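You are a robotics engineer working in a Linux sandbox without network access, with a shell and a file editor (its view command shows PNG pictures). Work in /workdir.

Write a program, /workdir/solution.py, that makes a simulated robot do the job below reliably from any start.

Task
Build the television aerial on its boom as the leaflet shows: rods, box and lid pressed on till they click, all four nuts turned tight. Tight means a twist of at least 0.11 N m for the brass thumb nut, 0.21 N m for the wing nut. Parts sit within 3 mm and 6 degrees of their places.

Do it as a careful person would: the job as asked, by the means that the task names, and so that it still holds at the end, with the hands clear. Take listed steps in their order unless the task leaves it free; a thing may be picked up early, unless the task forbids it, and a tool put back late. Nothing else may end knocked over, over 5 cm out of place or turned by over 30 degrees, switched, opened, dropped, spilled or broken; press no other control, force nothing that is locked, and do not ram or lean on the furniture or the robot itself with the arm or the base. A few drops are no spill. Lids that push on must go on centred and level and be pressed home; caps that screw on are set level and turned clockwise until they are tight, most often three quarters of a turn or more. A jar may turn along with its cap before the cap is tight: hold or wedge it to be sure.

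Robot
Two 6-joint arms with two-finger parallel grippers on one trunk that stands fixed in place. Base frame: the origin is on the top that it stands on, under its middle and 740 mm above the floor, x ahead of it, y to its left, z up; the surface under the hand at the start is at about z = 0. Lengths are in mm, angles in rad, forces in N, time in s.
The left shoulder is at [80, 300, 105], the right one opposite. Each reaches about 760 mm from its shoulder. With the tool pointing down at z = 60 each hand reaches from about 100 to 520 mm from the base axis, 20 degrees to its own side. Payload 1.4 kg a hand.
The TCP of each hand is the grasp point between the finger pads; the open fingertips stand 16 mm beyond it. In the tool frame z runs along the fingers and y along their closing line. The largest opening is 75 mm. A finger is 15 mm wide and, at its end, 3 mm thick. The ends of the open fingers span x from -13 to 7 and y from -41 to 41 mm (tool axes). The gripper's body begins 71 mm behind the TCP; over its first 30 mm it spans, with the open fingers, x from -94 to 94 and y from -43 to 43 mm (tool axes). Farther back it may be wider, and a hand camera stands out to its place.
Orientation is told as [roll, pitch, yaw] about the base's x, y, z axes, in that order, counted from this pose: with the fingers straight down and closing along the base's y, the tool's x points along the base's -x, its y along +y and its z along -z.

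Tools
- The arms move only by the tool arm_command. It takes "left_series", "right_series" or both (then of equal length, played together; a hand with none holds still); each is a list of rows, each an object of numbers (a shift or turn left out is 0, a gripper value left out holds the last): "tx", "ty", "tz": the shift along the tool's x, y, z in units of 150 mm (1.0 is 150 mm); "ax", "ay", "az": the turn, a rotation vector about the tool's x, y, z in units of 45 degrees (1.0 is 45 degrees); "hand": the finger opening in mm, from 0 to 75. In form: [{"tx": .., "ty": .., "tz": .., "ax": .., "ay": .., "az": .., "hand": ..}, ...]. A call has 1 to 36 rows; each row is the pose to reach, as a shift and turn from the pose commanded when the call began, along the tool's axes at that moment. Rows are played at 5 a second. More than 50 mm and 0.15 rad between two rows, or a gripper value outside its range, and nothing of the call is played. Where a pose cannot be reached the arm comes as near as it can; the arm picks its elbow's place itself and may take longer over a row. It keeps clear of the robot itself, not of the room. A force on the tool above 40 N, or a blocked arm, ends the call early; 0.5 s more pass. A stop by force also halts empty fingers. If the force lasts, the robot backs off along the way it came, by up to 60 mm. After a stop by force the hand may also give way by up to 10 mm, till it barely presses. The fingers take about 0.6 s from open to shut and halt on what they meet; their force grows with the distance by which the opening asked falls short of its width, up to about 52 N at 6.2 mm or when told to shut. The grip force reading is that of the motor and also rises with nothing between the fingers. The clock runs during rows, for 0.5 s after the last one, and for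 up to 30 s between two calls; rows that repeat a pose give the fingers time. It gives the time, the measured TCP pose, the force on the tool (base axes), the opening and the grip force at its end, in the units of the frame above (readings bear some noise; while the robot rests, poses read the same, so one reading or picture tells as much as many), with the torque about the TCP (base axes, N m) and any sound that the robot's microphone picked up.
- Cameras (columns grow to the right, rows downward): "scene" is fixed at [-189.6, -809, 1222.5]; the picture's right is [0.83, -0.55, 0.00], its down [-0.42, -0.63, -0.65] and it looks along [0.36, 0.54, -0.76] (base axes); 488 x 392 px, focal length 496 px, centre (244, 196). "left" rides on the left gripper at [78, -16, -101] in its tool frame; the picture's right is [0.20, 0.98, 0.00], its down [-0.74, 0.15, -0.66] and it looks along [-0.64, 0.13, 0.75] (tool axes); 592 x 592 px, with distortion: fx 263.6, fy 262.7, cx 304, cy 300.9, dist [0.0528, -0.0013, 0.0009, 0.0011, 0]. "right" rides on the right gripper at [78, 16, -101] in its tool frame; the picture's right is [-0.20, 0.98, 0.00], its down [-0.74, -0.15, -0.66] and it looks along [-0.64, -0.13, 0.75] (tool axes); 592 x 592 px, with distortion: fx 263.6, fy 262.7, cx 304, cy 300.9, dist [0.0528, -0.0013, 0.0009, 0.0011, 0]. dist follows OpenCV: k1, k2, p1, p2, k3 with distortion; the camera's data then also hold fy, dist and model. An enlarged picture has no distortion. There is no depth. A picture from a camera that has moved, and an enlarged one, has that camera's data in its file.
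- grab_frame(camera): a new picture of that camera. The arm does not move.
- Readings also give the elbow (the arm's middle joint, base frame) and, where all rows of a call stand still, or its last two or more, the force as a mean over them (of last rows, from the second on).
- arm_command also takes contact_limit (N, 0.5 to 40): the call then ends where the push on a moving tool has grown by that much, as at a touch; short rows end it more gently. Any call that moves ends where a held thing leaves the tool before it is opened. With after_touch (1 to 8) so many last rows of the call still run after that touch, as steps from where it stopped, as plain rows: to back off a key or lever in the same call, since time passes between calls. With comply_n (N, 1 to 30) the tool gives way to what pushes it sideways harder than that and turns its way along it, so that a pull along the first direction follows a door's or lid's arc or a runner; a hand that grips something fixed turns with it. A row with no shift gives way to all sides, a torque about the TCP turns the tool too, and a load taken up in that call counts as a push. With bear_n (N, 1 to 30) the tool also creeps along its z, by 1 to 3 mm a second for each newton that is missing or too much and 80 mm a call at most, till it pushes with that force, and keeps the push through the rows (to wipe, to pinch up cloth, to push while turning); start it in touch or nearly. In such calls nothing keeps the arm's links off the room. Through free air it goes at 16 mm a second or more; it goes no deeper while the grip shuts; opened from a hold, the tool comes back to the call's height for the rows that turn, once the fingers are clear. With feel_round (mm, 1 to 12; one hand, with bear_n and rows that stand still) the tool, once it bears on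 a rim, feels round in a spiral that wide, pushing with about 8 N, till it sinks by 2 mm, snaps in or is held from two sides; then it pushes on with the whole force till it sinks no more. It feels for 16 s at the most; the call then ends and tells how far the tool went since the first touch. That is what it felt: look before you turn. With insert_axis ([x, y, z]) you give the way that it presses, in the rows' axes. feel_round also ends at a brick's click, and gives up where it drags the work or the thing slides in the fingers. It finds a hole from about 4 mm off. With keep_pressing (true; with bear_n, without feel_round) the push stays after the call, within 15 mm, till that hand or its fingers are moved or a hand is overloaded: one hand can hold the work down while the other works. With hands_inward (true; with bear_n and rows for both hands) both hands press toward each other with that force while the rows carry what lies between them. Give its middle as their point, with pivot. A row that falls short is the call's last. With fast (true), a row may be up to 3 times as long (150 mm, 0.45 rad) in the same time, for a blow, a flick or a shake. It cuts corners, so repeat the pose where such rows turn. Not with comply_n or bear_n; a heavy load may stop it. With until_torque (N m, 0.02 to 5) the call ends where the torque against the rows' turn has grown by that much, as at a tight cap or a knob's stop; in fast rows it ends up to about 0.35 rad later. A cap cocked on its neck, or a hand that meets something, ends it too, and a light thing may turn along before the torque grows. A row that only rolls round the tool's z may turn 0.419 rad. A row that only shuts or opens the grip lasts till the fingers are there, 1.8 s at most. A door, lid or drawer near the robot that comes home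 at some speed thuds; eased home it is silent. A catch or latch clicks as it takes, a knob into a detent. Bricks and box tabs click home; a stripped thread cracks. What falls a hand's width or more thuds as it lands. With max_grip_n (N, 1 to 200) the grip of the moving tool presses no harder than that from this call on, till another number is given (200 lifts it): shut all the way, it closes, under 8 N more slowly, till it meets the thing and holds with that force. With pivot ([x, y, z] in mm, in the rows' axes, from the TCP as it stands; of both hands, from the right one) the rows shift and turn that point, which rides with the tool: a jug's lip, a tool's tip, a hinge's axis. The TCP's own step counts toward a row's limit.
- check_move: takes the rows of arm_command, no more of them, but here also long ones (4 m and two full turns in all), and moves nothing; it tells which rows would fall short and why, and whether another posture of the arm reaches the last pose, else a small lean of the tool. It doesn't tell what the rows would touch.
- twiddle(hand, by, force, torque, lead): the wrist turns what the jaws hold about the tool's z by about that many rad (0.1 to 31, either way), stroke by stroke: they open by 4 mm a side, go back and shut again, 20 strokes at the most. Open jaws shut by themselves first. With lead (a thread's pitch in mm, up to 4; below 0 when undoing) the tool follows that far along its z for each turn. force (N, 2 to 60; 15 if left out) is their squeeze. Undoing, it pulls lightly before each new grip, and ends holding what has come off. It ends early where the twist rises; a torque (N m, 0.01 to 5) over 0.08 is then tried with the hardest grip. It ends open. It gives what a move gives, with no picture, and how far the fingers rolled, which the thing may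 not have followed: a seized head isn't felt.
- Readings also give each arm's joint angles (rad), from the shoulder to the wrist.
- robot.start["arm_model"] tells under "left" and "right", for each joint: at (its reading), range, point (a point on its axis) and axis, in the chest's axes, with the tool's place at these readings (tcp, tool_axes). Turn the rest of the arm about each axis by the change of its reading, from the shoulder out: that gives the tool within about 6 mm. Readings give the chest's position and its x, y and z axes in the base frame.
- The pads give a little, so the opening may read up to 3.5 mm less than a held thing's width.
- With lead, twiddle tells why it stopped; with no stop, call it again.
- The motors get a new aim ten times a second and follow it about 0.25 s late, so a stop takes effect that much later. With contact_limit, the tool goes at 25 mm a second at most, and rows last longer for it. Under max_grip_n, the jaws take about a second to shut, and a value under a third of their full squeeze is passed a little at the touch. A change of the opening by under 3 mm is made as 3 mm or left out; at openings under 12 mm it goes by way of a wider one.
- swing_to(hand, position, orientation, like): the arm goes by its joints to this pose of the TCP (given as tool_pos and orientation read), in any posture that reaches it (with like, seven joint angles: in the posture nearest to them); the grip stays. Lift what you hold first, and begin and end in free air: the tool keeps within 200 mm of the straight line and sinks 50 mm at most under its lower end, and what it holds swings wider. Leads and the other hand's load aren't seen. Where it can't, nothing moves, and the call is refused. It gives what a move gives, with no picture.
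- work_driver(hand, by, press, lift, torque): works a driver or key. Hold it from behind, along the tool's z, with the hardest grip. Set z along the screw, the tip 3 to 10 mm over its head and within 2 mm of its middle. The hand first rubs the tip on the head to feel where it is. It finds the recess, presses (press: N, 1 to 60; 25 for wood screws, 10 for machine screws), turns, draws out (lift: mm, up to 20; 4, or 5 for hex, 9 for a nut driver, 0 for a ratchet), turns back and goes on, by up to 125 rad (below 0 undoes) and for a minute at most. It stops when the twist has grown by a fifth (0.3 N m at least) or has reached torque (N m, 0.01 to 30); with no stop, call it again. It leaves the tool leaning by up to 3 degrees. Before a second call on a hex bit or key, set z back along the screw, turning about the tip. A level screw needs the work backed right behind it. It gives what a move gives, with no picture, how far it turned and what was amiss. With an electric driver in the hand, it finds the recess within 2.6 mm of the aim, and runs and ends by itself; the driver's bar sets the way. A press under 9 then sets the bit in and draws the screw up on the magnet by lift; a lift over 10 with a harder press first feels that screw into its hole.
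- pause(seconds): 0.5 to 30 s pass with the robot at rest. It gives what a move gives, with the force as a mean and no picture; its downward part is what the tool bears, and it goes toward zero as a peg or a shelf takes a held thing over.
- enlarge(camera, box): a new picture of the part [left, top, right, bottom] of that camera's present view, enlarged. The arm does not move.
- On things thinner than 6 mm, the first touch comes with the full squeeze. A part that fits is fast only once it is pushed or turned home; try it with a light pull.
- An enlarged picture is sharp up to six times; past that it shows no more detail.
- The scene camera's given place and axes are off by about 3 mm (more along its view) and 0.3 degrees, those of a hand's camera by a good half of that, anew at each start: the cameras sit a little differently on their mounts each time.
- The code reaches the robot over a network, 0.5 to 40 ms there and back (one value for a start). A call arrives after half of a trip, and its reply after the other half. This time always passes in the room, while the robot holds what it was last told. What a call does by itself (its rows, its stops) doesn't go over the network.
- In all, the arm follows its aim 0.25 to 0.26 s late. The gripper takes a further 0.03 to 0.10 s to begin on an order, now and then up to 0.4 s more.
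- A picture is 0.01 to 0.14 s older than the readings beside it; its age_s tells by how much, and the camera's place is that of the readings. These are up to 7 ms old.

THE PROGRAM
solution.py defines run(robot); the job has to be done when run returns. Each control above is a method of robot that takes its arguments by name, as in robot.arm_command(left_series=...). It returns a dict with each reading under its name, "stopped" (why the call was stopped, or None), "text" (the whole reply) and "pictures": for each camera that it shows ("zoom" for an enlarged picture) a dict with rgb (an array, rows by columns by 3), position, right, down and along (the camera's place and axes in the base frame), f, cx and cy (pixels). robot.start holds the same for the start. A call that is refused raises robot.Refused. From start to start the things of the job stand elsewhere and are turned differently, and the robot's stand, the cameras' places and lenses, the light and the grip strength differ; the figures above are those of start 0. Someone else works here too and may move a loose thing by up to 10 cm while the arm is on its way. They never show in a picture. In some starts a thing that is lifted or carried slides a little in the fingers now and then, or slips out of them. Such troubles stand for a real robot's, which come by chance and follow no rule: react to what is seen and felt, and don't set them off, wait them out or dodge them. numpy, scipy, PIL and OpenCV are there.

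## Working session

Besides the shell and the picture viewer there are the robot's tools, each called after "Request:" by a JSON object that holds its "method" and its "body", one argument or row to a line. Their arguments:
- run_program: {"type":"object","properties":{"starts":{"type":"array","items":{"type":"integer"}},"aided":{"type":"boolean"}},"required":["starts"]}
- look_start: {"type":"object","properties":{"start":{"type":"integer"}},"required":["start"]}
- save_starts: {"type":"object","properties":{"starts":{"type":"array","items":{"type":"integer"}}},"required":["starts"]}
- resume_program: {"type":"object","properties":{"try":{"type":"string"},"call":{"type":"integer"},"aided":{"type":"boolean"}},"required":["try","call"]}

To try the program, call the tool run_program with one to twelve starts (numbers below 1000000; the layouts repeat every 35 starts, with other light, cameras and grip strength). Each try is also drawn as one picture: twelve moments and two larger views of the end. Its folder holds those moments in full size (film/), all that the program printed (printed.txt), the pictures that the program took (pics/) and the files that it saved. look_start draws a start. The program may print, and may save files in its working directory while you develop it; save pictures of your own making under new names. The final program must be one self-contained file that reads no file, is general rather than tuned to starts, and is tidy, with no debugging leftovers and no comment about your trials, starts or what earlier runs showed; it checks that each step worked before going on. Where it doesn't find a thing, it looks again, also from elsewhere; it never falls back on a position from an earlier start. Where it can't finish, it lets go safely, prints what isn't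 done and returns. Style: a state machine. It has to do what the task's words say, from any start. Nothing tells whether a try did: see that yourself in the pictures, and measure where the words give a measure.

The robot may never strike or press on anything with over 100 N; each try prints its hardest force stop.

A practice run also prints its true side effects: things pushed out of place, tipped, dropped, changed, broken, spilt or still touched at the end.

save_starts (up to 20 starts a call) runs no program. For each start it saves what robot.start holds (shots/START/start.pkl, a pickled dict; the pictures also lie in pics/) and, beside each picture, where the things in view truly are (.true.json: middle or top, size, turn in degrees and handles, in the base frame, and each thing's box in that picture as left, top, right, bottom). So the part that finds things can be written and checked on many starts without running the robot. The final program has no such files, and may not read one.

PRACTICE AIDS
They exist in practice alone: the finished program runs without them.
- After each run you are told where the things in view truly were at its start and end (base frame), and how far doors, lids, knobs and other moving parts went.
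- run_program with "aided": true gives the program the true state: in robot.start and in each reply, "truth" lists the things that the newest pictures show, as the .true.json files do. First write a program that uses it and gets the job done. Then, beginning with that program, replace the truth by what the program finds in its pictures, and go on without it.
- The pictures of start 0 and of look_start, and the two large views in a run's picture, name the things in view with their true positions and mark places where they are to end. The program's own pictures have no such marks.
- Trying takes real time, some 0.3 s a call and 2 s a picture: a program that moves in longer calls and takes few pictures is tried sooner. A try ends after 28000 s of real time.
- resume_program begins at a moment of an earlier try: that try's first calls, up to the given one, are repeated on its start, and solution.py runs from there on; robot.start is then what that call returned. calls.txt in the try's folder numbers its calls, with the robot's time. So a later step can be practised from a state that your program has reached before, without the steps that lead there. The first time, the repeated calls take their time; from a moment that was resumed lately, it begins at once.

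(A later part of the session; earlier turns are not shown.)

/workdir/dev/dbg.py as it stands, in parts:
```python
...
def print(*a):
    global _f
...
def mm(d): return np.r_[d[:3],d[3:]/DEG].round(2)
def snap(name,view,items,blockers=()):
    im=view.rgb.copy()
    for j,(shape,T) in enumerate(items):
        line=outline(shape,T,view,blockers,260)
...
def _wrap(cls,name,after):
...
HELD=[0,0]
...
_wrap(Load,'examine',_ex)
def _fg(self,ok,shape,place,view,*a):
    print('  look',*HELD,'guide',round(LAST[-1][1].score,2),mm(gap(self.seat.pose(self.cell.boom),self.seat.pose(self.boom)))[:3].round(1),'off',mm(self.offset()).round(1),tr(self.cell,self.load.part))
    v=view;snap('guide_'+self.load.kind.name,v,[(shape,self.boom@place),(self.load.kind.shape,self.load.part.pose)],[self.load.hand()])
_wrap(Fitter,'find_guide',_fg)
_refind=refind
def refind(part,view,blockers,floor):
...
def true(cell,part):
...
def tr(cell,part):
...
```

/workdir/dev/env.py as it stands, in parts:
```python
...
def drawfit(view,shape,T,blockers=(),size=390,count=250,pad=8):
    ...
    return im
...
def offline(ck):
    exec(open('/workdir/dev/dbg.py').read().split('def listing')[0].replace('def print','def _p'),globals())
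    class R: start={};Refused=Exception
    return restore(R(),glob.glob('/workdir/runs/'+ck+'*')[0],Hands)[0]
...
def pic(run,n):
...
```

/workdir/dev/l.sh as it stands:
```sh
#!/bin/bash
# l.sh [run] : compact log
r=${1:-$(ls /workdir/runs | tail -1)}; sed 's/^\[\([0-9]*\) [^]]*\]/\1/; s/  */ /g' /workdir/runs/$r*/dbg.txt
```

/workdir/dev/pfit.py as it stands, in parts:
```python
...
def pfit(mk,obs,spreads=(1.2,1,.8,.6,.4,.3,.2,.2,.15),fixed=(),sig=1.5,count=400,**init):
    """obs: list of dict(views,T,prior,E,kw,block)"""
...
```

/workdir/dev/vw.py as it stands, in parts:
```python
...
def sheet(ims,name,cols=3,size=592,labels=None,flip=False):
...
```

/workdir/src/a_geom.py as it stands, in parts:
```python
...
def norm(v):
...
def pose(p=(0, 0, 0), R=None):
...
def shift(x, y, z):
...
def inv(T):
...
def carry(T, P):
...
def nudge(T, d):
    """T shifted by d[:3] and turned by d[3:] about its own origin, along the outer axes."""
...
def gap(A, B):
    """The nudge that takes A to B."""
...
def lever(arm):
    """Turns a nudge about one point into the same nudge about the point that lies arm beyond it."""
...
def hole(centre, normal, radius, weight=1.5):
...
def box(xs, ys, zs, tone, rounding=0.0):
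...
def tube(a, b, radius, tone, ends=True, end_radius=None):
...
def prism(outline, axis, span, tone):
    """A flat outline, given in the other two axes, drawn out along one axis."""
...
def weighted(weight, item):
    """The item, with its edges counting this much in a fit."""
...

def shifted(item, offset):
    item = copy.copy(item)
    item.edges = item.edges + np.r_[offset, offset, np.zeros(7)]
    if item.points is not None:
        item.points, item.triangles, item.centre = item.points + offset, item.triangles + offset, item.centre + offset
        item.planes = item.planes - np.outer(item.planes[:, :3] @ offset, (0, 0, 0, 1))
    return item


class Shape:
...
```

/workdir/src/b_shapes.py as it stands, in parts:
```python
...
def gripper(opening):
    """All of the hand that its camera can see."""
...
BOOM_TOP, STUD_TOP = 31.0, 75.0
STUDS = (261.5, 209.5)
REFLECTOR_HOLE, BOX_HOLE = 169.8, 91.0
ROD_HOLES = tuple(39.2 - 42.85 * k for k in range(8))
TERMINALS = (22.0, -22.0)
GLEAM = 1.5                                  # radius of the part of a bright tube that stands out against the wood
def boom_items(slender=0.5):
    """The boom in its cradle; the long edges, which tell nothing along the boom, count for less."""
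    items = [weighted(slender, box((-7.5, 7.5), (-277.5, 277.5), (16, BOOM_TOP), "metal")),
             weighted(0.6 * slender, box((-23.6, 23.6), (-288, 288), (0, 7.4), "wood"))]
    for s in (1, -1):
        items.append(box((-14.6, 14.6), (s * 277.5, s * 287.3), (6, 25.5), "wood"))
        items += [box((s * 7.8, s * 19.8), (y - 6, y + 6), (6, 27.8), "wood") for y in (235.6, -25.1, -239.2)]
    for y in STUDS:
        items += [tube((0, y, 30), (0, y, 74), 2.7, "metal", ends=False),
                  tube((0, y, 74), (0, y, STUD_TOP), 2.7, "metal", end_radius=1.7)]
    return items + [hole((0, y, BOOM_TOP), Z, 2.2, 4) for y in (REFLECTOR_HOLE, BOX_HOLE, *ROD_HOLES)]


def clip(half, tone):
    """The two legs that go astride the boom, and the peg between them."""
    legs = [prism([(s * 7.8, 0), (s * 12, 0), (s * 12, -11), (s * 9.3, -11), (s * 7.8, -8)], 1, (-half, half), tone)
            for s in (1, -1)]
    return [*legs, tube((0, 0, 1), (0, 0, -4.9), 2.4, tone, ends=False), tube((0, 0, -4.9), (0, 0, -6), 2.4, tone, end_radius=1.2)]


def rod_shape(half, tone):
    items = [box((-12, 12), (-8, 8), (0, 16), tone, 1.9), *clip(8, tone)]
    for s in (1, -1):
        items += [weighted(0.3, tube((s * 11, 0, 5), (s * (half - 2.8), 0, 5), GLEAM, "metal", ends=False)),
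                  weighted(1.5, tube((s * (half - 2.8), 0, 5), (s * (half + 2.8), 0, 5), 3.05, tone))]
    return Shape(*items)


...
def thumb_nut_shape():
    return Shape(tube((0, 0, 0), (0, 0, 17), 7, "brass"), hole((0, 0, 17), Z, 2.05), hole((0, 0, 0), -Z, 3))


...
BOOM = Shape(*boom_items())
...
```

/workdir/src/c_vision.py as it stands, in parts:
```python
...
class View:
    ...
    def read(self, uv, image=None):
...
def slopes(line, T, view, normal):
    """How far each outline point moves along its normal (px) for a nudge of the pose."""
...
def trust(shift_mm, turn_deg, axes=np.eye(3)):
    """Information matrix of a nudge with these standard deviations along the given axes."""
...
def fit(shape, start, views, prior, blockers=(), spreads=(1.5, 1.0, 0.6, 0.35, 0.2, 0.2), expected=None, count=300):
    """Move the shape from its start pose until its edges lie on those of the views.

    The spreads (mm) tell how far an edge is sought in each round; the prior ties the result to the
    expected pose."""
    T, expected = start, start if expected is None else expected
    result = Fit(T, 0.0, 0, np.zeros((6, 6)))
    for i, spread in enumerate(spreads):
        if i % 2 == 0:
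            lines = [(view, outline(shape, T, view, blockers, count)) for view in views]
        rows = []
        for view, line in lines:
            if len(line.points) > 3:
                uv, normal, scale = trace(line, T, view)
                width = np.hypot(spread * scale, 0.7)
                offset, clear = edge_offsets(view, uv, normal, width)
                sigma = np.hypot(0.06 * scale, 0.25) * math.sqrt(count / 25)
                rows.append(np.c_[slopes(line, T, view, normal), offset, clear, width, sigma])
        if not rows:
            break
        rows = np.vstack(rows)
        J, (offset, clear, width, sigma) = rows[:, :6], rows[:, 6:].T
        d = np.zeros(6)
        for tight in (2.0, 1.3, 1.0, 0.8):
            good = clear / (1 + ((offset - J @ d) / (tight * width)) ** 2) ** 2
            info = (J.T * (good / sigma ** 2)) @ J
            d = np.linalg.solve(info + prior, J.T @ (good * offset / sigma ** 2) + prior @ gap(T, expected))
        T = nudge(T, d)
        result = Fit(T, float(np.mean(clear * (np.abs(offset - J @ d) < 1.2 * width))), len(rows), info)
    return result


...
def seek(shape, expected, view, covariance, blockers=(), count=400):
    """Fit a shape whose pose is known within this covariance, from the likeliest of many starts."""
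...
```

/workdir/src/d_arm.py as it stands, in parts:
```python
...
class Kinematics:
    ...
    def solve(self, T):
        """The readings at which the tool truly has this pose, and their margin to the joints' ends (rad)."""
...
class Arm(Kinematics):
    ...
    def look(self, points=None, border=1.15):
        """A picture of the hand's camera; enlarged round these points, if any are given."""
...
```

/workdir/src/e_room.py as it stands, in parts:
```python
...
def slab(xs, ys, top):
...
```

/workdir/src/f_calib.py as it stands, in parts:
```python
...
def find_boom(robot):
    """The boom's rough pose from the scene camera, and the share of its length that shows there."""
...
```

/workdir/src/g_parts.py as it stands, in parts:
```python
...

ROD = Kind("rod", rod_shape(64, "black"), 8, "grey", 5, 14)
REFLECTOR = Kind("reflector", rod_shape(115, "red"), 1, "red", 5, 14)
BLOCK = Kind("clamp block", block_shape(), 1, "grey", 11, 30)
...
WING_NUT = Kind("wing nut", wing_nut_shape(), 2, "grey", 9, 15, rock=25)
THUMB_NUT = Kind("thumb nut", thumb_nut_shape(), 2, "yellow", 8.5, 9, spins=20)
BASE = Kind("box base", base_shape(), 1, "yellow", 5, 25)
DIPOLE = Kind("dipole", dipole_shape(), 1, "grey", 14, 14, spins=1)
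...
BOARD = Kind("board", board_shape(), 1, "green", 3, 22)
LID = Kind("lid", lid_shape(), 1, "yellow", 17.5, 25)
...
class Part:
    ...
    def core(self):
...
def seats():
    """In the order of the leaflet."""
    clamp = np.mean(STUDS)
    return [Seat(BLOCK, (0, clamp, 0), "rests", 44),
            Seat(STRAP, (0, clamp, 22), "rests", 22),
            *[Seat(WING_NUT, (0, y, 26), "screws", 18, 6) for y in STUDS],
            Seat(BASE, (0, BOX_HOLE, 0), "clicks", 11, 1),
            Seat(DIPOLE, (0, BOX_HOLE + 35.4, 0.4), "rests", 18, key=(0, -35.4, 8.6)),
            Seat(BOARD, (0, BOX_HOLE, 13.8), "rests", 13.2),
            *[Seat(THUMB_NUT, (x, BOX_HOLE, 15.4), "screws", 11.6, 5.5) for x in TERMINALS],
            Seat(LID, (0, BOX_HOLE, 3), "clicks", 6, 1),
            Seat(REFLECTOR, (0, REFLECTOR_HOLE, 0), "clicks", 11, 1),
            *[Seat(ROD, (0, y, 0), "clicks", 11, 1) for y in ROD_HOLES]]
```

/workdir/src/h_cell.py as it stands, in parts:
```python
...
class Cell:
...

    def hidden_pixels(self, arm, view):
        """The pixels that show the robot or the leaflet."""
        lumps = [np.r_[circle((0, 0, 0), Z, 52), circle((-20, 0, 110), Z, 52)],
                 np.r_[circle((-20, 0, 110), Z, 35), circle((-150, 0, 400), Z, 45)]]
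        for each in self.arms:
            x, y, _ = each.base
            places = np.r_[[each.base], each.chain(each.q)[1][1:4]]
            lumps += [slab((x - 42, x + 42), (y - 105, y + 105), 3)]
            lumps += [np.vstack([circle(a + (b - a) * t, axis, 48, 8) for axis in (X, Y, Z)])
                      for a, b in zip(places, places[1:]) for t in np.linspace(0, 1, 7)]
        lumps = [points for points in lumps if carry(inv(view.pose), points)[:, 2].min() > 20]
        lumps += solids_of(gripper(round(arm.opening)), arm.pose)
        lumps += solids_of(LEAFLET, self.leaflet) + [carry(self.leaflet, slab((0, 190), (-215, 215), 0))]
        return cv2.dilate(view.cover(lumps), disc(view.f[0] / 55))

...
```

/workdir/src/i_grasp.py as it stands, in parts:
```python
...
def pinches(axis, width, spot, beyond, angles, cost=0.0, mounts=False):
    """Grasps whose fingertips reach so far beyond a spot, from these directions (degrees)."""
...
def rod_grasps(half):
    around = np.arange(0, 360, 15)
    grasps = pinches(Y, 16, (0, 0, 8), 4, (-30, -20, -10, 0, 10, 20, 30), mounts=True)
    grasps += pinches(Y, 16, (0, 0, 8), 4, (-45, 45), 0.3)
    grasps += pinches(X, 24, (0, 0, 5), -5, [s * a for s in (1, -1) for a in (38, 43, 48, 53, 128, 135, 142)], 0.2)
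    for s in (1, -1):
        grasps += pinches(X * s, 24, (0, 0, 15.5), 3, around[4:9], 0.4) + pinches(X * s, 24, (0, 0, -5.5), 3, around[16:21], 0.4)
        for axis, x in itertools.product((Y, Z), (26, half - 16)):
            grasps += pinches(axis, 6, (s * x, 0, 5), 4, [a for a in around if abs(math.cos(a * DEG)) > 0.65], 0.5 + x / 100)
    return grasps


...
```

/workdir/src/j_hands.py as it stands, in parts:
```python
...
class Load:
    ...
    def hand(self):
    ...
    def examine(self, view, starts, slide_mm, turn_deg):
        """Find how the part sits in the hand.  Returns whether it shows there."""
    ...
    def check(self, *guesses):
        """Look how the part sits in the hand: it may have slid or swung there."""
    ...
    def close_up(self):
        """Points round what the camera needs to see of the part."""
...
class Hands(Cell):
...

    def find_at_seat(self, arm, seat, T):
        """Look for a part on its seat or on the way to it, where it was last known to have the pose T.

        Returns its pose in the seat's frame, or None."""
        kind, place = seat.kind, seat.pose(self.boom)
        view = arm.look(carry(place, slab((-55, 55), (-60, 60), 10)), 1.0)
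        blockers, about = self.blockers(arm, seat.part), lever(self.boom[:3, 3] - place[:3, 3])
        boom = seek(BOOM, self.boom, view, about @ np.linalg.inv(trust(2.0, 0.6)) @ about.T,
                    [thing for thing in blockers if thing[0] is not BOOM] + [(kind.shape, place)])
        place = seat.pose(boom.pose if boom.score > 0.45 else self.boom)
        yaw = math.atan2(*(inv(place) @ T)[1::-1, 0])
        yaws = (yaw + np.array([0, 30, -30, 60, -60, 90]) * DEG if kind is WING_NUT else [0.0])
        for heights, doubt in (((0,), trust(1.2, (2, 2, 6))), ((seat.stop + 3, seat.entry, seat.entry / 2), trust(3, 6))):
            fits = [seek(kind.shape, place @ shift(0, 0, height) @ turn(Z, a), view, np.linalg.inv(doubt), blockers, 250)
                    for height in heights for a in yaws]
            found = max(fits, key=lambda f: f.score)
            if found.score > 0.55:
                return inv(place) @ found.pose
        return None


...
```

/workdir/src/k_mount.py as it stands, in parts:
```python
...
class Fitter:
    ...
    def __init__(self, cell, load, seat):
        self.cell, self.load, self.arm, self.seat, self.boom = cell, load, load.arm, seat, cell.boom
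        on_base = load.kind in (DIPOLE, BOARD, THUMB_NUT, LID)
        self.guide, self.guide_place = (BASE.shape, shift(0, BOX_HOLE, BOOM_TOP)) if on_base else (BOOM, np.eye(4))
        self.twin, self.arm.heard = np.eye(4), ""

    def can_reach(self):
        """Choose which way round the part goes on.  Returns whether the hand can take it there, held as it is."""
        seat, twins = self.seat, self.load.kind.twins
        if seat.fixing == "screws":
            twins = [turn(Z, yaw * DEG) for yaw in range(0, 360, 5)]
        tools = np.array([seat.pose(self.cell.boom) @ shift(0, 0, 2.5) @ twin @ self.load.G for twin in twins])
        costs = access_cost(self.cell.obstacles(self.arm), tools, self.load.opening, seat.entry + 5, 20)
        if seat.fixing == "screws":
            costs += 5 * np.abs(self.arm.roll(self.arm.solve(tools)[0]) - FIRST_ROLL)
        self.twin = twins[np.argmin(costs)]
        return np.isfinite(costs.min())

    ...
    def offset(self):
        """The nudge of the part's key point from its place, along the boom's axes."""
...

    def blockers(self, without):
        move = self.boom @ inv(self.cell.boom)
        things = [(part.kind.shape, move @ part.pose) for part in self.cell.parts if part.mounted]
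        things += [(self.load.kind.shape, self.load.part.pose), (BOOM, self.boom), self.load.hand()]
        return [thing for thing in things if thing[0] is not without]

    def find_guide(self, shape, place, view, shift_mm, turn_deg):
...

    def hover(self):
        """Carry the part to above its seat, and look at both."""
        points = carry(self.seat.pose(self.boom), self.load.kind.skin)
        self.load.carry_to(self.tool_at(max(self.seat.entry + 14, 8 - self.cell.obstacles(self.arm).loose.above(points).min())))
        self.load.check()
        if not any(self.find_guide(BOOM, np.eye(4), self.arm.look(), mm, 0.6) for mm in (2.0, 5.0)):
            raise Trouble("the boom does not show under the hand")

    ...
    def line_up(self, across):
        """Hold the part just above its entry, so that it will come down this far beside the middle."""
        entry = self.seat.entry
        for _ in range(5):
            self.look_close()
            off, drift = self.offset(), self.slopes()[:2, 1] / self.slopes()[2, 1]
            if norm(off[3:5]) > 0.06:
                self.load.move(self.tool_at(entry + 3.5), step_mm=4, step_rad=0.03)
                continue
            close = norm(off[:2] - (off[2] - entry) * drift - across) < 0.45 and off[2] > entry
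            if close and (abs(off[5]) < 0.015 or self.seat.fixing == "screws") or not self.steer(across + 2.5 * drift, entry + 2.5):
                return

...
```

```bash
cd /workdir; export OMP_NUM_THREADS=1 OPENBLAS_NUM_THREADS=1; python - <<'E'
def sub(f,a,b,n=1):
    s=open('/workdir/'+f).read(); assert s.count(a)>=1,(f,a); open('/workdir/'+f,'w').write(s.replace(a,b,n))
E
cat > dev/t44.py <<'E'
exec(open('/workdir/dev/env.py').read());exec(open('/workdir/dev/pfit.py').read())
BLUR=float(sys.argv[1])
def rod(bx=12.,by=8.,bz=16.,ro=1.9,lx=12.,ly=8.,lz=-11.,l0=0.,tz=5.,r=2.05,cr=3.05,half=64.,cl=2.8):
    legs=[prism([(s*7.8,l0),(s*lx,l0),(s*lx,lz),(s*9.3,lz),(s*7.8,-8)],1,(-ly,ly),'black') for s in (1,-1)]
    items=[box((-bx,bx),(-by,by),(0,bz),'black',ro),*legs]
    for s in (1,-1):
        items+=[weighted(.3,tube((s*11,0,tz),(s*(half-cl),0,tz),r,'metal',ends=False)),weighted(1.5,tube((s*(half-cl),0,tz),(s*(half+cl),0,tz),cr,'black'))]
    return Shape(*items)
obs=[]
for n in (1599,1700,1800,2249,2336,2429,2474,2562):
    cell=offline('034*/ck%04d'%n);arm=cell.active;v=pic('034',n);v.pose=arm.pose@arm.mount
    part=min((p for p in cell.parts if p.mounted),key=lambda p:norm(p.core[:2]-arm.pose[:2,3]));place=part.pose
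    bl=cell.blockers(arm,part);about=lever(cell.boom[:3,3]-place[:3,3])
    b=seek(BOOM,cell.boom,v,about@np.linalg.inv(trust(2,.6))@about.T,[t for t in bl if t[0] is not BOOM]+[(part.kind.shape,place)])
    P=b.pose@inv(cell.boom)@place;bl=[(s,b.pose if s is BOOM else T) for s,T in bl]
    obs.append(dict(views=[v],T=P,E=P,prior=trust((.25,.3,.08),1),block=bl))
for n in (1568,1660,1764,1836,2222,2311,2381,2451,2543,1553-7,1647-7):
    if not glob.glob('/workdir/runs/034*/ck%04d*'%n): continue
    cell=offline('034*/ck%04d'%n);arm=cell.active;v=pic('034',n);v.pose=arm.pose@arm.mount;part=[p for p in cell.parts if p.held][0]
    obs.append(dict(views=[v],T=part.pose,E=part.pose,prior=trust(3,2.),block=[(gripper(16),arm.pose)]))
par=pfit(rod,obs);S=rod(**par)
print([gap(o['E'],o['T'])[:3].round(1).tolist() for o in obs])
sheet([drawfit(o['views'][0],S,o['T'],o.get('block',()),size=500,count=300) for o in (obs[1],obs[4],obs[10])],'a',3,500)
E
python dev/t44.py 1.8;python dev/t44.py 0
```

```text
rod score 0.70 bx=11.82, by=7.79, bz=15.97, ro=1.52, lx=11.76, ly=7.94, lz=-11.52, l0=1.27, tz=4.20, r=1.40, cr=3.25, half=63.60, cl=3.02
[[0.2, -0.3, -0.0], [-0.0, -0.3, 0.1], [-0.0, -0.6, 0.1], [-0.0, -0.7, 0.1], [0.1, -1.0, -0.1], [0.1, -0.3, -0.0], [-0.0, -0.4, -0.0], [-0.1, -0.4, -0.2], [-0.2, 0.3, 0.5], [0.2, 0.5, 1.0], [-0.5, -0.2, 1.0], [-0.5, 0.1, 1.0], [-0.6, 0.0, 1.0], [-0.5, 0.1, 1.0], [-0.2, 0.6, 1.0], [-0.2, 0.5, 1.0], [-0.5, 0.1, 1.0]]
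rod score 0.71 bx=11.60, by=7.65, bz=16.03, ro=1.31, lx=11.73, ly=7.83, lz=-10.99, l0=1.42, tz=4.60, r=1.41, cr=3.13, half=63.38, cl=2.92
[[-0.1, -0.3, 0.1], [-0.0, -0.4, -0.1], [0.0, -0.5, -0.1], [-0.0, -0.5, -0.0], [-0.0, -0.7, -0.0], [-0.1, -0.5, 0.0], [-0.2, -0.4, 0.1], [-0.3, -0.4, -0.0], [-0.4, 0.5, 0.5], [0.3, 0.8, 1.1], [-0.8, -0.3, 1.1], [-0.7, 0.2, 1.0], [-0.8, 0.1, 1.1], [-0.8, 0.1, 1.1], [-0.2, 0.8, 1.1], [-0.3, 0.8, 1.1], [-0.8, 0.1, 1.0]]
```

View /workdir/v/a.jpg

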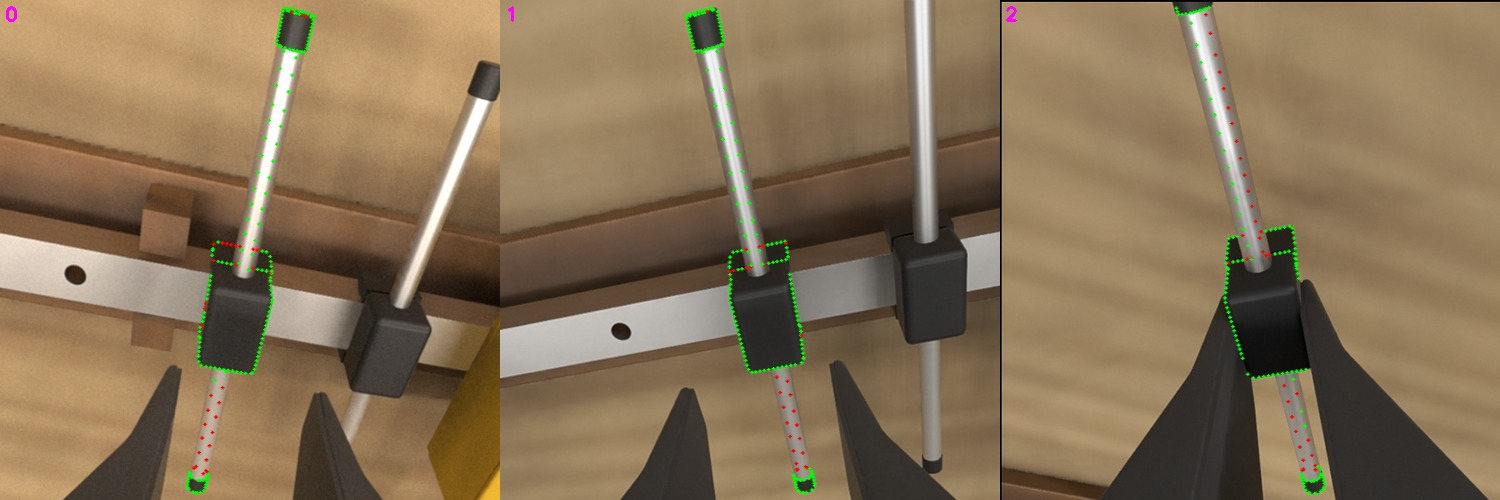

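```bash
cd /workdir; export OMP_NUM_THREADS=1 OPENBLAS_NUM_THREADS=1; cp src_bak1/c_vision.py src/c_vision.py; grep -h -A14 -i '"name": ".*boom' shots/0/pics/*scene*.true.json shots/0/*.true.json 2>/dev/null | tr -d ' \n' | cut -c1-300; echo; python - <<'E'
import glob,json
for f in glob.glob('/workdir/shots/0/**/*.true.json',recursive=True):
    d=json.load(open(f));d=d if isinstance(d,list) else d.get('things',d)
    for t in d:
        if 'boom' in t['name'] or 'cradle' in t['name']: print(f[-22:],t)
def sub(f,a,b,n=1):
    s=open('/workdir/'+f).read(); assert s.count(a)>=1,(f,a); open('/workdir/'+f,'w').write(s.replace(a,b,n))
sub('src/a_geom.py','def shifted(item, offset):','def displaced(item, offset):')
sub('src/b_shapes.py','''    items = [box((-12, 12), (-8, 8), (0, 16), tone, 1.9), *clip(8, tone)]
    for s in (1, -1):
        items += [weighted(0.3, tube((s * 11, 0, 5), (s * (half - 2.8), 0, 5), GLEAM, "metal", ends=False)),
                  weighted(1.5, tube((s * (half - 2.8), 0, 5), (s * (half + 2.8), 0, 5), 3.05, tone))]''','''    items = [box((-11.6, 11.6), (-7.7, 7.7), (0, 16), tone, 1.35), *clip(7.8, tone, 11.75, 1.4)]
    for s in (1, -1):
        items += [weighted(0.2, tube((s * 11, 0, 4.6), (s * (half - 2.9), 0, 4.6), GLEAM, "metal", ends=False)),
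                  weighted(1.5, tube((s * (half - 2.9), 0, 4.6), (s * (half + 2.9), 0, 4.6), 3.1, tone))]''')
sub('src/b_shapes.py','def clip(half, tone):','def clip(half, tone, outside=12.0, top=0.0):')
sub('src/b_shapes.py','''    legs = [prism([(s * 7.8, 0), (s * 12, 0), (s * 12, -11), (s * 9.3, -11), (s * 7.8, -8)], 1, (-half, half), tone)
''','''    legs = [prism([(s * 7.8, top), (s * outside, top), (s * outside, -11), (s * 9.3, -11), (s * 7.8, -8)], 1, (-half, half), tone)
''')
sub('src/g_parts.py','rod_shape(64, "black")','rod_shape(63.5, "black")')
sub('src/g_parts.py','rod_shape(115, "red")','rod_shape(114.5, "red")')
sub('src/b_shapes.py','''STUDS = (261.5, 209.5)
REFLECTOR_HOLE, BOX_HOLE = 169.8, 91.0
ROD_HOLES = tuple(39.2 - 42.85 * k for k in range(8))''','''STUDS = (262.0, 210.0)
REFLECTOR_HOLE, BOX_HOLE = 170.0, 91.0
ROD_HOLES = tuple(39.0 - 43.0 * k for k in range(8))''')
sub('src/b_shapes.py','(-277.5, 277.5)','(-278.2, 278.2)')
sub('src/b_shapes.py','(-288, 288)','(-288.7, 288.7)')
sub('src/b_shapes.py','(s * 277.5, s * 287.3)','(s * 278.2, s * 288)')
sub('src/b_shapes.py','(235.6, -25.1, -239.2)','(236, -25.4, -240.2)')
sub('src/i_grasp.py','pinches(Y, 16, (0, 0, 8), 4, (-30, -20, -10, 0, 10, 20, 30), mounts=True)','pinches(Y, 16, (0, 0, 8), 3, (-30, -20, -10, 0, 10, 20, 30), mounts=True)')
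# composite guide
sub('src/h_cell.py','''    def hidden_pixels(''','''    def assembly(self, without=None):
        """The boom with the parts that are on it, as one shape; and the nuts, whose turn is not known so well."""
        parts = [part for part in self.parts if part.mounted and part is not without]
        nuts = [part for part in parts if part.kind in (WING_NUT, THUMB_NUT)]
        items = [displaced(item, (inv(self.boom) @ part.pose)[:3, 3]) for part in parts if part not in nuts
                 for item in part.kind.shape.items]
        return Shape(*BOOM.items, *items), nuts

    def hidden_pixels(''')
sub('src/k_mount.py','''        on_base = load.kind in (DIPOLE, BOARD, THUMB_NUT, LID)
        self.guide, self.guide_place = (BASE.shape, shift(0, BOX_HOLE, BOOM_TOP)) if on_base else (BOOM, np.eye(4))
''','')
s=open('src/k_mount.py').read();a=s.index('    def blockers(self, without):');b=s.index('    def hover(self):')
s=s[:a]+'''    def find_boom(self, view, doubt, guide=None):
        hidden_by = [(self.load.kind.shape, self.load.part.pose), self.load.hand()]
        found = self.cell.find_boom_at(self.seat, view, self.boom, doubt, hidden_by, guide)
        self.boom = self.boom if found is None else found
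        return found is not None

    def look_close(self, doubt_mm=1.2):
        seat = np.clip(self.load.kind.skin, (-42, -42, -15), (42, 42, 0))
        if self.load.kind in (BASE, REFLECTOR, ROD):
            seat = np.r_[seat, [(0, -50, 0), (0, 42, 0)]]
        view = self.arm.look(np.r_[self.load.close_up(), carry(self.seat.pose(self.boom), seat)], 1.1)
        if not self.load.examine(view, [self.load.G], 0.6, 1.0):
            self.load.check()
        on_base = self.load.kind in (DIPOLE, BOARD, THUMB_NUT)
        if doubt_mm > 2 or not on_base:
            self.find_boom(view, trust((doubt_mm, doubt_mm, 0.1), 0.1))
        if on_base:
            self.find_boom(view, trust((1.0, 1.0, 0.1), 0.1), BASE)

'''+s[b:];open('src/k_mount.py','w').write(s)
sub('src/k_mount.py','self.find_guide(BOOM, np.eye(4), self.arm.look(), mm, 0.6) for mm','self.find_boom(self.arm.look(), trust(mm, 0.6)) for mm')
sub('src/k_mount.py','''        for _ in range(5):
            self.look_close()
''','''        for doubt_mm in (2.5, 1.2, 1.2, 1.2, 1.2):
            self.look_close(doubt_mm)
''')
sub('src/k_mount.py','''        tools = np.array([seat.pose(self.cell.boom) @ shift(0, 0, 2.5) @ twin''','''        lowest = 0.0 if seat.fixing == "clicks" else 2.5
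        tools = np.array([seat.pose(self.cell.boom) @ shift(0, 0, lowest) @ twin''')
s=open('src/j_hands.py').read();a=s.index('    def find_at_seat(');b=s.index('        yaw = math.atan2(*(inv(place)')
s=s[:a]+'''    def find_boom_at(self, seat, view, boom, doubt, hidden_by, guide=None):
        """The boom's pose as it shows round a seat, or None.  It is told by all that is on it, or by one kind of part."""
        shape, others = self.assembly(seat.part)
        place = np.eye(4)
        if guide:
            others = [part for part in self.parts if part.mounted and part.kind is not guide]
            shape, place = guide.shape, next(inv(self.boom) @ part.pose for part in self.parts if part.mounted and part.kind is guide)
            hidden_by = hidden_by + [(BOOM, boom)]
        hidden_by = hidden_by + [(part.kind.shape, boom @ inv(self.boom) @ part.pose) for part in others]
        about = lever((boom @ place - seat.pose(boom))[:3, 3])
        found = seek(shape, boom @ place, view, about @ np.linalg.inv(doubt) @ about.T, hidden_by)
        return found.pose @ inv(place) if found.score > 0.45 else None

    def find_at_seat(self, arm, seat, T):
        """Look for a part on its seat or on the way to it, where it was last known to have the pose T.

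        Returns its pose in the seat's frame, or None."""
        kind, place = seat.kind, seat.pose(self.boom)
        view = arm.look(carry(place, slab((-55, 55), (-60, 60), 10)), 1.0)
        blockers = self.blockers(arm, seat.part)
        boom = self.find_boom_at(seat, view, self.boom, trust(2.5, 0.6), [blockers[0], (kind.shape, place)])
        place = place if boom is None else seat.pose(boom)
'''+s[b:];open('src/j_hands.py','w').write(s)
s=open('dev/dbg.py').read();a=s.index('def _fg(');b=s.index('_refind=refind')
s=s[:a]+'''def _fg(self,ok,view,*a):
    print('  look',*HELD,'guide',round(LAST[-1][1].score,2),mm(gap(self.seat.pose(self.cell.boom),self.seat.pose(self.boom)))[:3].round(1),'off',mm(self.offset()).round(1),tr(self.cell,self.load.part))
    l=LAST[-1];snap('guide_'+self.load.kind.name,view,[(l[0],l[1].pose),(self.load.kind.shape,self.load.part.pose)],[self.load.hand()])
_wrap(Fitter,'find_boom',_fg)
'''+s[b:];open('dev/dbg.py','w').write(s)
E
cat > dev/t45.py <<'E'
exec(open('/workdir/dev/env.py').read())
cks=[('034',n) for n in (1349,1519,1599,1700,1800,2249,2336,2429,2474,2562)]+[('027',387),('027',598),('031',725),('032',763),('032',903),('032',1159),('032',1278)]
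_s=seek
def seek(*a,**k):
    r=_s(*a,**k);SC.append(round(r.score,2));return r
for run,n in cks:
    cell=offline('%s*/ck%04d'%(run,n));arm=cell.active;v=pic(run,n);v.pose=arm.pose@arm.mount;SC=[]
    S=seats();M=[p for p in cell.parts if p.mounted]
    for s in S[:len(M)]:
        p=min((p for p in M if p.kind is s.kind),key=lambda p:norm(p.pose[:3,3]-s.pose(cell.boom)[:3,3]));p.pose[:3,3]=s.pose(cell.boom)[:3,3]
    s.part=p;arm.look=lambda *a:v;t=time.time();r=cell.find_at_seat(arm,s,p.pose)
    print(run,n,s.kind.name,None if r is None else gap(np.eye(4),r)[:3].round(1),SC,'%.1fs'%(time.time()-t))
E
python dev/t45.py
```

```text
034 1349 lid [-0.  -0.  -0.1] [0.71, 0.94] 0.2s
034 1519 reflector [-0.2 -0.1 -0.1] [0.74, 0.74] 0.2s
034 1599 rod [-0.4 -0.3  0.3] [0.62, 0.84] 0.2s
034 1700 rod [-0.2  0.   0.4] [0.74, 0.79] 0.2s
034 1800 rod [-0.1  0.   0.2] [0.78, 0.79] 0.2s
034 2249 rod [-0.1  0.1  0.1] [0.77, 0.82] 0.2s
034 2336 rod [-0.2 -0.   0.4] [0.8, 0.82] 0.2s
034 2429 rod [-0.3  0.   0.6] [0.77, 0.84] 0.3s
034 2474 rod [-0.4 -0.1  0.6] [0.75, 0.79] 0.3s
034 2562 rod [-0.2  0.1 -0. ] [0.71, 0.81] 0.3s
027 387 wing nut [ 0.1 -0.3 -0.2] [0.77, 0.34, 0.3, 0.74, 0.35, 0.38, 0.33] 0.3s
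027 598 wing nut [-0.3 -0.8  0.4] [0.76, 0.37, 0.35, 0.78, 0.29, 0.4, 0.28] 0.3s
031 725 box base [ 1.  -0.9 -1.6] [0.82, 0.9] 0.1s
032 763 dipole [-0.9 -0.   1.6] [0.77, 0.71] 0.3s
032 903 board [ 0.9  0.3 -1.6] [0.78, 0.84] 0.2s
032 1159 thumb nut [-0.3 -1.6  3.7] [0.71, 0.9] 0.2s
032 1278 thumb nut [ 0.2 -1.8  3.6] [0.68, 0.94] 0.1s
```

```bash
cd /workdir; dev/l.sh 032 | grep -E "TRUE|MOUNTED" | cut -c1-200; dev/l.sh 032 | grep -E "regrip" | tail -4 | cut -c1-200;  dev/l.sh 032 | awk '$1>=930 && $1<=979' | cut -c1-160| tail -12; dev/l.sh 031 | grep -E "TRUE|MOUNTED|look" | tail -5| cut -c1-200
```

```text
760 MOUNTED dipole [-0.06 0.13 0.02 -0.65 -0.08 0.16]
763 TRUE {'centre': [330.0, 131.0, 45.0], 'yaw': -90.0, 'tilt': 0, 'foot_top_z': [31.0, 59.0]}
900 MOUNTED board [ 0.25 0.19 0.22 -0.2 0. 0.04]
903 TRUE {'centre': [330.0, 113.0, 52.0], 'yaw': -90.0, 'tilt': 0, 'foot_top_z': [45.0, 58.0]}
1156 MOUNTED thumb nut [-0.05 -1.93 2.5 2.66 -1.01 -4.78]
1159 TRUE {'centre': [352.0, 112.0, 56.0], 'yaw': -59.0, 'tilt': 0, 'foot_top_z': [47.0, 64.0]}
1275 MOUNTED thumb nut [ 0.98 -1.43 4.46 2.9 -0.9 -9.28]
1278 TRUE {'centre': [308.0, 112.0, 56.0], 'yaw': 0.0, 'tilt': 0, 'foot_top_z': [47.0, 64.0]}
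1239 regrip (30.0, 0.0) 0.92 [ 0.02 -0.19 -0.76 -0.75 0.63 -0.25] z 50.1 gap 12.9 {'centre': [308.0, 111.0, 57.0], 'yaw': -84.0, 'tilt': 0, 'foot_top_z': [48.0, 65.0]}
1249 regrip (30.0, 0.0) 0.95 [ 0.12 0.79 -1.32 0.03 0.08 -0.15] z 49.8 gap 12.9 {'centre': [308.0, 111.0, 56.0], 'yaw': 52.0, 'tilt': 0, 'foot_top_z': [48.0, 65.0]}
1255 regrip (30.0, 0.0) 0.93 [ 0.09 0.58 -0.17 0.3 -0.1 0.22] z 49.7 gap 12.9 {'centre': [308.0, 112.0, 56.0], 'yaw': -171.0, 'tilt': 0, 'foot_top_z': [48.0, 65.0]}
1268 regrip (200, 0.0) 0.93 [ 0.11 -0.85 0.91 -1. 0.16 -0.09] z 48.7 gap 12.3 {'centre': [307.0, 112.0, 55.0], 'yaw': 18.0, 'tilt': 1, 'foot_top_z': [47.0, 64.0]}
954 look 0.97 [-1.8 0.4 2. -0.2 -0.5 -3. ] guide 0.88 [-0.1 0.5 0.1] off [ 0.2 -0.6 11.1 -2.9 2.7 -1.9] T[352, 114, 65] -37 4
959 look 0.96 [-1.8 0.4 2. -0.3 -0.4 -3.3] guide 0.9 [-0. 0.2 0.1] off [-0.7 -0.2 13.6 -3.1 2.3 -2.1] T[352, 114, 67] -37 4
962 look 0.96 [-1.8 0.4 2. -0.3 -0.4 -3.6] guide 0.91 [0.5 0.2 0.1] off [-0.7 -0.1 13.8 -3.1 2.2 -2.4] T[352, 114, 67] -37 4
963 dip 6.1 -> 11.8 [-1. 0.8 -0.3]
964 look 0.95 [-1.8 0.5 2. -0.3 -0.5 -4. ] guide 0.89 [0.2 0.4 0.2] off [-0. -0.6 11.8 -3. 2.6 -2.8] T[352, 114, 65] -37 4
965 dip 14.6 -> 11.9 [1.8 0. 0.2]
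966 look 0.96 [-1.8 0.5 1.9 -0.3 -0.5 -5.1] guide 0.88 [-0.2 0.1 0.8] off [ 0.6 -0.4 11.8 -3.1 2.4 -3.9] T[353, 113, 66] -37 4
972 look 0.97 [-1.8 0.5 2. -0.3 -0.4 -5.4] guide 0.89 [ 0.6 -0.2 0.8] off [-2.4 0.5 13.4 -3. 2.7 -4. ] T[350, 114, 67] -37 4
975 look 0.97 [-1.8 0.5 2. -0.2 -0.4 -6. ] guide 0.91 [ 0.4 -0. 0.8] off [-0. -0.6 13.2 -3.2 2.2 -4.6] T[352, 113, 67] -37 4
976 dip 6.1 -> 6.1 [-0.2 0.4 0.3]
977 look 0.97 [-2.7 0.6 2.1 0. 3.6 -6.2] guide 0.89 [-0.4 0.6 0.8] off [ 0.1 -1. 6.1 0.2 1.1 -4.7] T[352, 113, 60] -33 0
979 look 0.96 [-2.5 0.9 2.3 1.4 3.4 -6.8] guide 0.83 [-0.4 -0.4 0.8] off [ 0.3 -0.8 5.5 0.3 0.7 -1.2] T[352, 113, 60] -31 0
722 guide True 0.93 seat vs map [-0.18 0.83 0.57 0.58 0.63 -0.03] offset [ 1.51 -1.14 -2.05 -0.08 0.5 0.03] ('TRUE', [330, 112, 39], -90.0, 0)
725 ('TRUE', [330, 112, 39], -90.0, 0)
```

```bash
cd /workdir; export OMP_NUM_THREADS=1 OPENBLAS_NUM_THREADS=1; python - <<'E'
def sub(f,a,b,n=1):
    s=open('/workdir/'+f).read(); assert s.count(a)>=1,(f,a); open('/workdir/'+f,'w').write(s.replace(a,b,n))
sub('src/c_vision.py','''                rows.append(np.c_[slopes(line, T, view, normal), offset, clear, width, sigma])
''','''                J = slopes(line, T, view, normal)
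                swell = np.sign(np.einsum("ij,ij->i", J[:, :3] @ T[:3, :3], line.inward)) * np.hypot(0.08 * scale, 0.3)
                rows.append(np.c_[J, swell, offset, clear, width, sigma])
''')
sub('src/c_vision.py','''        J, (offset, clear, width, sigma) = rows[:, :6], rows[:, 6:].T
        d = np.zeros(6)
''','''        J, (offset, clear, width, sigma) = rows[:, :7], rows[:, 7:].T
        d, pull = np.zeros(7), np.r_[prior @ gap(T, expected), 0]
''')
sub('src/c_vision.py','''            info = (J.T * (good / sigma ** 2)) @ J
            d = np.linalg.solve(info + prior, J.T @ (good * offset / sigma ** 2) + prior @ gap(T, expected))
        T = nudge(T, d)
''','''            info = (J.T * (good / sigma ** 2)) @ J + np.diag(np.eye(7)[6])
            d = np.linalg.solve(info + np.pad(prior, (0, 1)), J.T @ (good * offset / sigma ** 2) + pull)
        T, info = nudge(T, d[:6]), info[:6, :6] - np.outer(info[:6, 6], info[:6, 6]) / info[6, 6]
''')
sub('src/c_vision.py','''    expected pose."""''','''    expected pose.  Blur makes a shape look a little fatter or thinner, so that is fitted too."""''')
sub('src/b_shapes.py','tube((0, 0, 0), (0, 0, 17), 7, "brass")','tube((0, 0, 0), (0, 0, 17), 7.1, "brass")')
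sub('src/g_parts.py','(x, BOX_HOLE, 15.4), "screws", 11.6, 5.5)','(x, BOX_HOLE, 15.9), "screws", 11.1, 5.3)')
E
python dev/t45.py | cut -c1-70; grep -l "SURVEYS" dev/t*.py; ls -t dev | head -30 | tr '\n' ' '
```

```text
034 1349 lid [-0.4  0.   0.6] [0.75, 0.94] 0.2s
034 1519 reflector [-0.5 -0.2  0.3] [0.76, 0.74] 0.2s
034 1599 rod [-0.5 -0.2  0. ] [0.61, 0.84] 0.2s
034 1700 rod [-0.3 -0.1  0.7] [0.74, 0.79] 0.2s
034 1800 rod [-0.2  0.   0.5] [0.77, 0.79] 0.2s
034 2249 rod [-0.1  0.   0.2] [0.76, 0.82] 0.2s
034 2336 rod [-0.4 -0.   0.9] [0.79, 0.81] 0.2s
034 2429 rod [-0.5 -0.   1. ] [0.75, 0.84] 0.2s
034 2474 rod [-0.5 -0.1  0.9] [0.76, 0.79] 0.3s
034 2562 rod [-0.3  0.1  0.3] [0.75, 0.8] 0.3s
027 387 wing nut [ 0.1  0.  -0.6] [0.78, 0.33, 0.32, 0.78, 0.39, 0.38,
027 598 wing nut [-0.  -0.1 -0.9] [0.74, 0.38, 0.35, 0.78, 0.28, 0.41,
031 725 box base [ 1.1 -0.9 -1.9] [0.82, 0.9] 0.1s
032 763 dipole [-0.9 -0.2  1.5] [0.77, 0.71] 0.3s
032 903 board [-0.   0.   0.7] [0.78, 0.88] 0.2s
032 1159 thumb nut [-0.1 -1.2  2.5] [0.72, 0.92] 0.2s
032 1278 thumb nut [ 0.5 -0.7  0.9] [0.68, 0.94] 0.1s
dev/t23.py
dev/t26.py
dev/t28.py
t45.py dbg.py t44.py t43.py env.py mr.py t42.py m10.py m11.py t41.py t40.py m9.py m8.py l.sh m7.py t37.py m6.py m5.py t36.py t35.py t34.py m4.py sh.py m3.py t32.py m2.py m1.py build.py t33.py t31.py 
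```

```bash
cd /workdir; export OMP_NUM_THREADS=1 OPENBLAS_NUM_THREADS=1; sed -i 's/box((-11.6, 11.6), (-7.7, 7.7), (0, 16), tone, 1.35), \*clip(7.8, tone, 11.75, 1.4)/box((-11.75, 11.75), (-7.8, 7.8), (0, 16), tone, 1.45), *clip(7.9, tone, 11.8, 1.4)/' src/b_shapes.py
cat > dev/t46.py <<'E'
exec(open('/workdir/dev/env.py').read());exec(open('/workdir/dev/pfit.py').read())
def base(px=38.4,py=21.3,pz=3.,sx=34.8,sy=17.8,sz=9.,ro=2.,tx=22.,top=27.,r=1.8):
    items=[box((-px,px),(-py,py),(0,pz),'yellow',.7),box((-sx,sx),(-sy,sy),(.5,sz),'yellow',ro)]
    for x in (tx,-tx): items+=[tube((x,0,8),(x,0,top-1),r,'brass',ends=False),tube((x,0,top-1),(x,0,top),r,'brass',end_radius=1.1)]
    return Shape(*items,*clip(15,'yellow'))
def dip(bx=11.8,by=6.9,bz=28.,ro=1.8,tz=11.5,ey=35.4,er=6.8,e0=8.6,e1=13.4,hr=2.1,bend=82.5,ex=22.):
    items=[box((-bx,bx),(-by,by),(0,bz),'black',ro)]
    for s in (1,-1):
        b=[(s*(bend+ey/2*math.sin(a)),ey/2*(math.cos(a)-1),tz) for a in np.linspace(0,math.pi,8)];path=[(s*11,0,tz),*b,(s*28,-ey,tz)]
        items+=[weighted(.3,tube(a,b,GLEAM,'metal',ends=False)) for a,b in zip(path,path[1:])]
        items+=[tube((s*ex,-ey,e0),(s*ex,-ey,e1),er,'metal'),hole((s*ex,-ey,e1),Z,hr)]
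    return Shape(*items)
def seated(run,n,kind):
    cell=offline('%s*/ck%04d'%(run,n));arm=cell.active;v=pic(run,n);v.pose=arm.pose@arm.mount
    part=[p for p in cell.parts if p.mounted and p.kind is kind][0];seat=[s for s in seats() if s.kind is kind][0];place=seat.pose(cell.boom)
    bl=cell.blockers(arm,part);about=lever(cell.boom[:3,3]-place[:3,3])
    b=seek(BOOM,cell.boom,v,about@np.linalg.inv(trust(2,.6))@about.T,[t for t in bl if t[0] is not BOOM]+[(kind.shape,place)]);P=seat.pose(b.pose);print(run,n,round(b.score,2),gap(place,P)[:3])
    return dict(views=[v],T=P,E=P,prior=trust((.3,.3,.1),.8),block=[(s,T if i==0 else b.pose@inv(cell.boom)@T) for i,(s,T) in enumerate(bl)])
ims=[]
for mk,kind,L in ((base,BASE,[('031',725),('032',763),('032',903)]),(dip,DIPOLE,[('032',763),('034',1519)])):
    obs=[seated(*a,kind) for a in L];par=pfit(mk,obs,sig=.5);S=mk(**par);print([gap(o['E'],o['T'])[:3].round(1).tolist() for o in obs])
    ims+=[drawfit(o['views'][0],S,o['T'],o['block'],size=500,count=300) for o in obs[:2]]
sheet(ims,'a',4,400)
E
python dev/t46.py
```

```text
031 725 0.81 [-0.61  0.8   1.69]
032 763 0.82 [-1.25 -0.68 -0.04]
032 903 0.88 [ 0.18 -0.01  1.26]
base score 0.71 px=38.50, py=21.30, pz=2.54?, sx=32.77?, sy=18.92?, sz=11.91?, ro=-0.01?, tx=22.09, top=25.46?, r=1.91
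[[0.7, -1.0, -0.1], [0.1, -0.5, 0.1], [0.5, 0.3, 0.1]]
032 763 0.81 [-0.97 -0.68  0.02]
034 1519 0.85 [ 0.48 -0.36 -0.55]
dip score 0.75 bx=11.70, by=6.74, bz=27.76?, ro=1.64, tz=11.34?, ey=36.26, er=6.96, e0=8.60?, e1=13.71?, hr=1.89, bend=83.34, ex=21.85
[[0.1, 0.3, -0.0], [0.5, 0.4, 0.1]]
```

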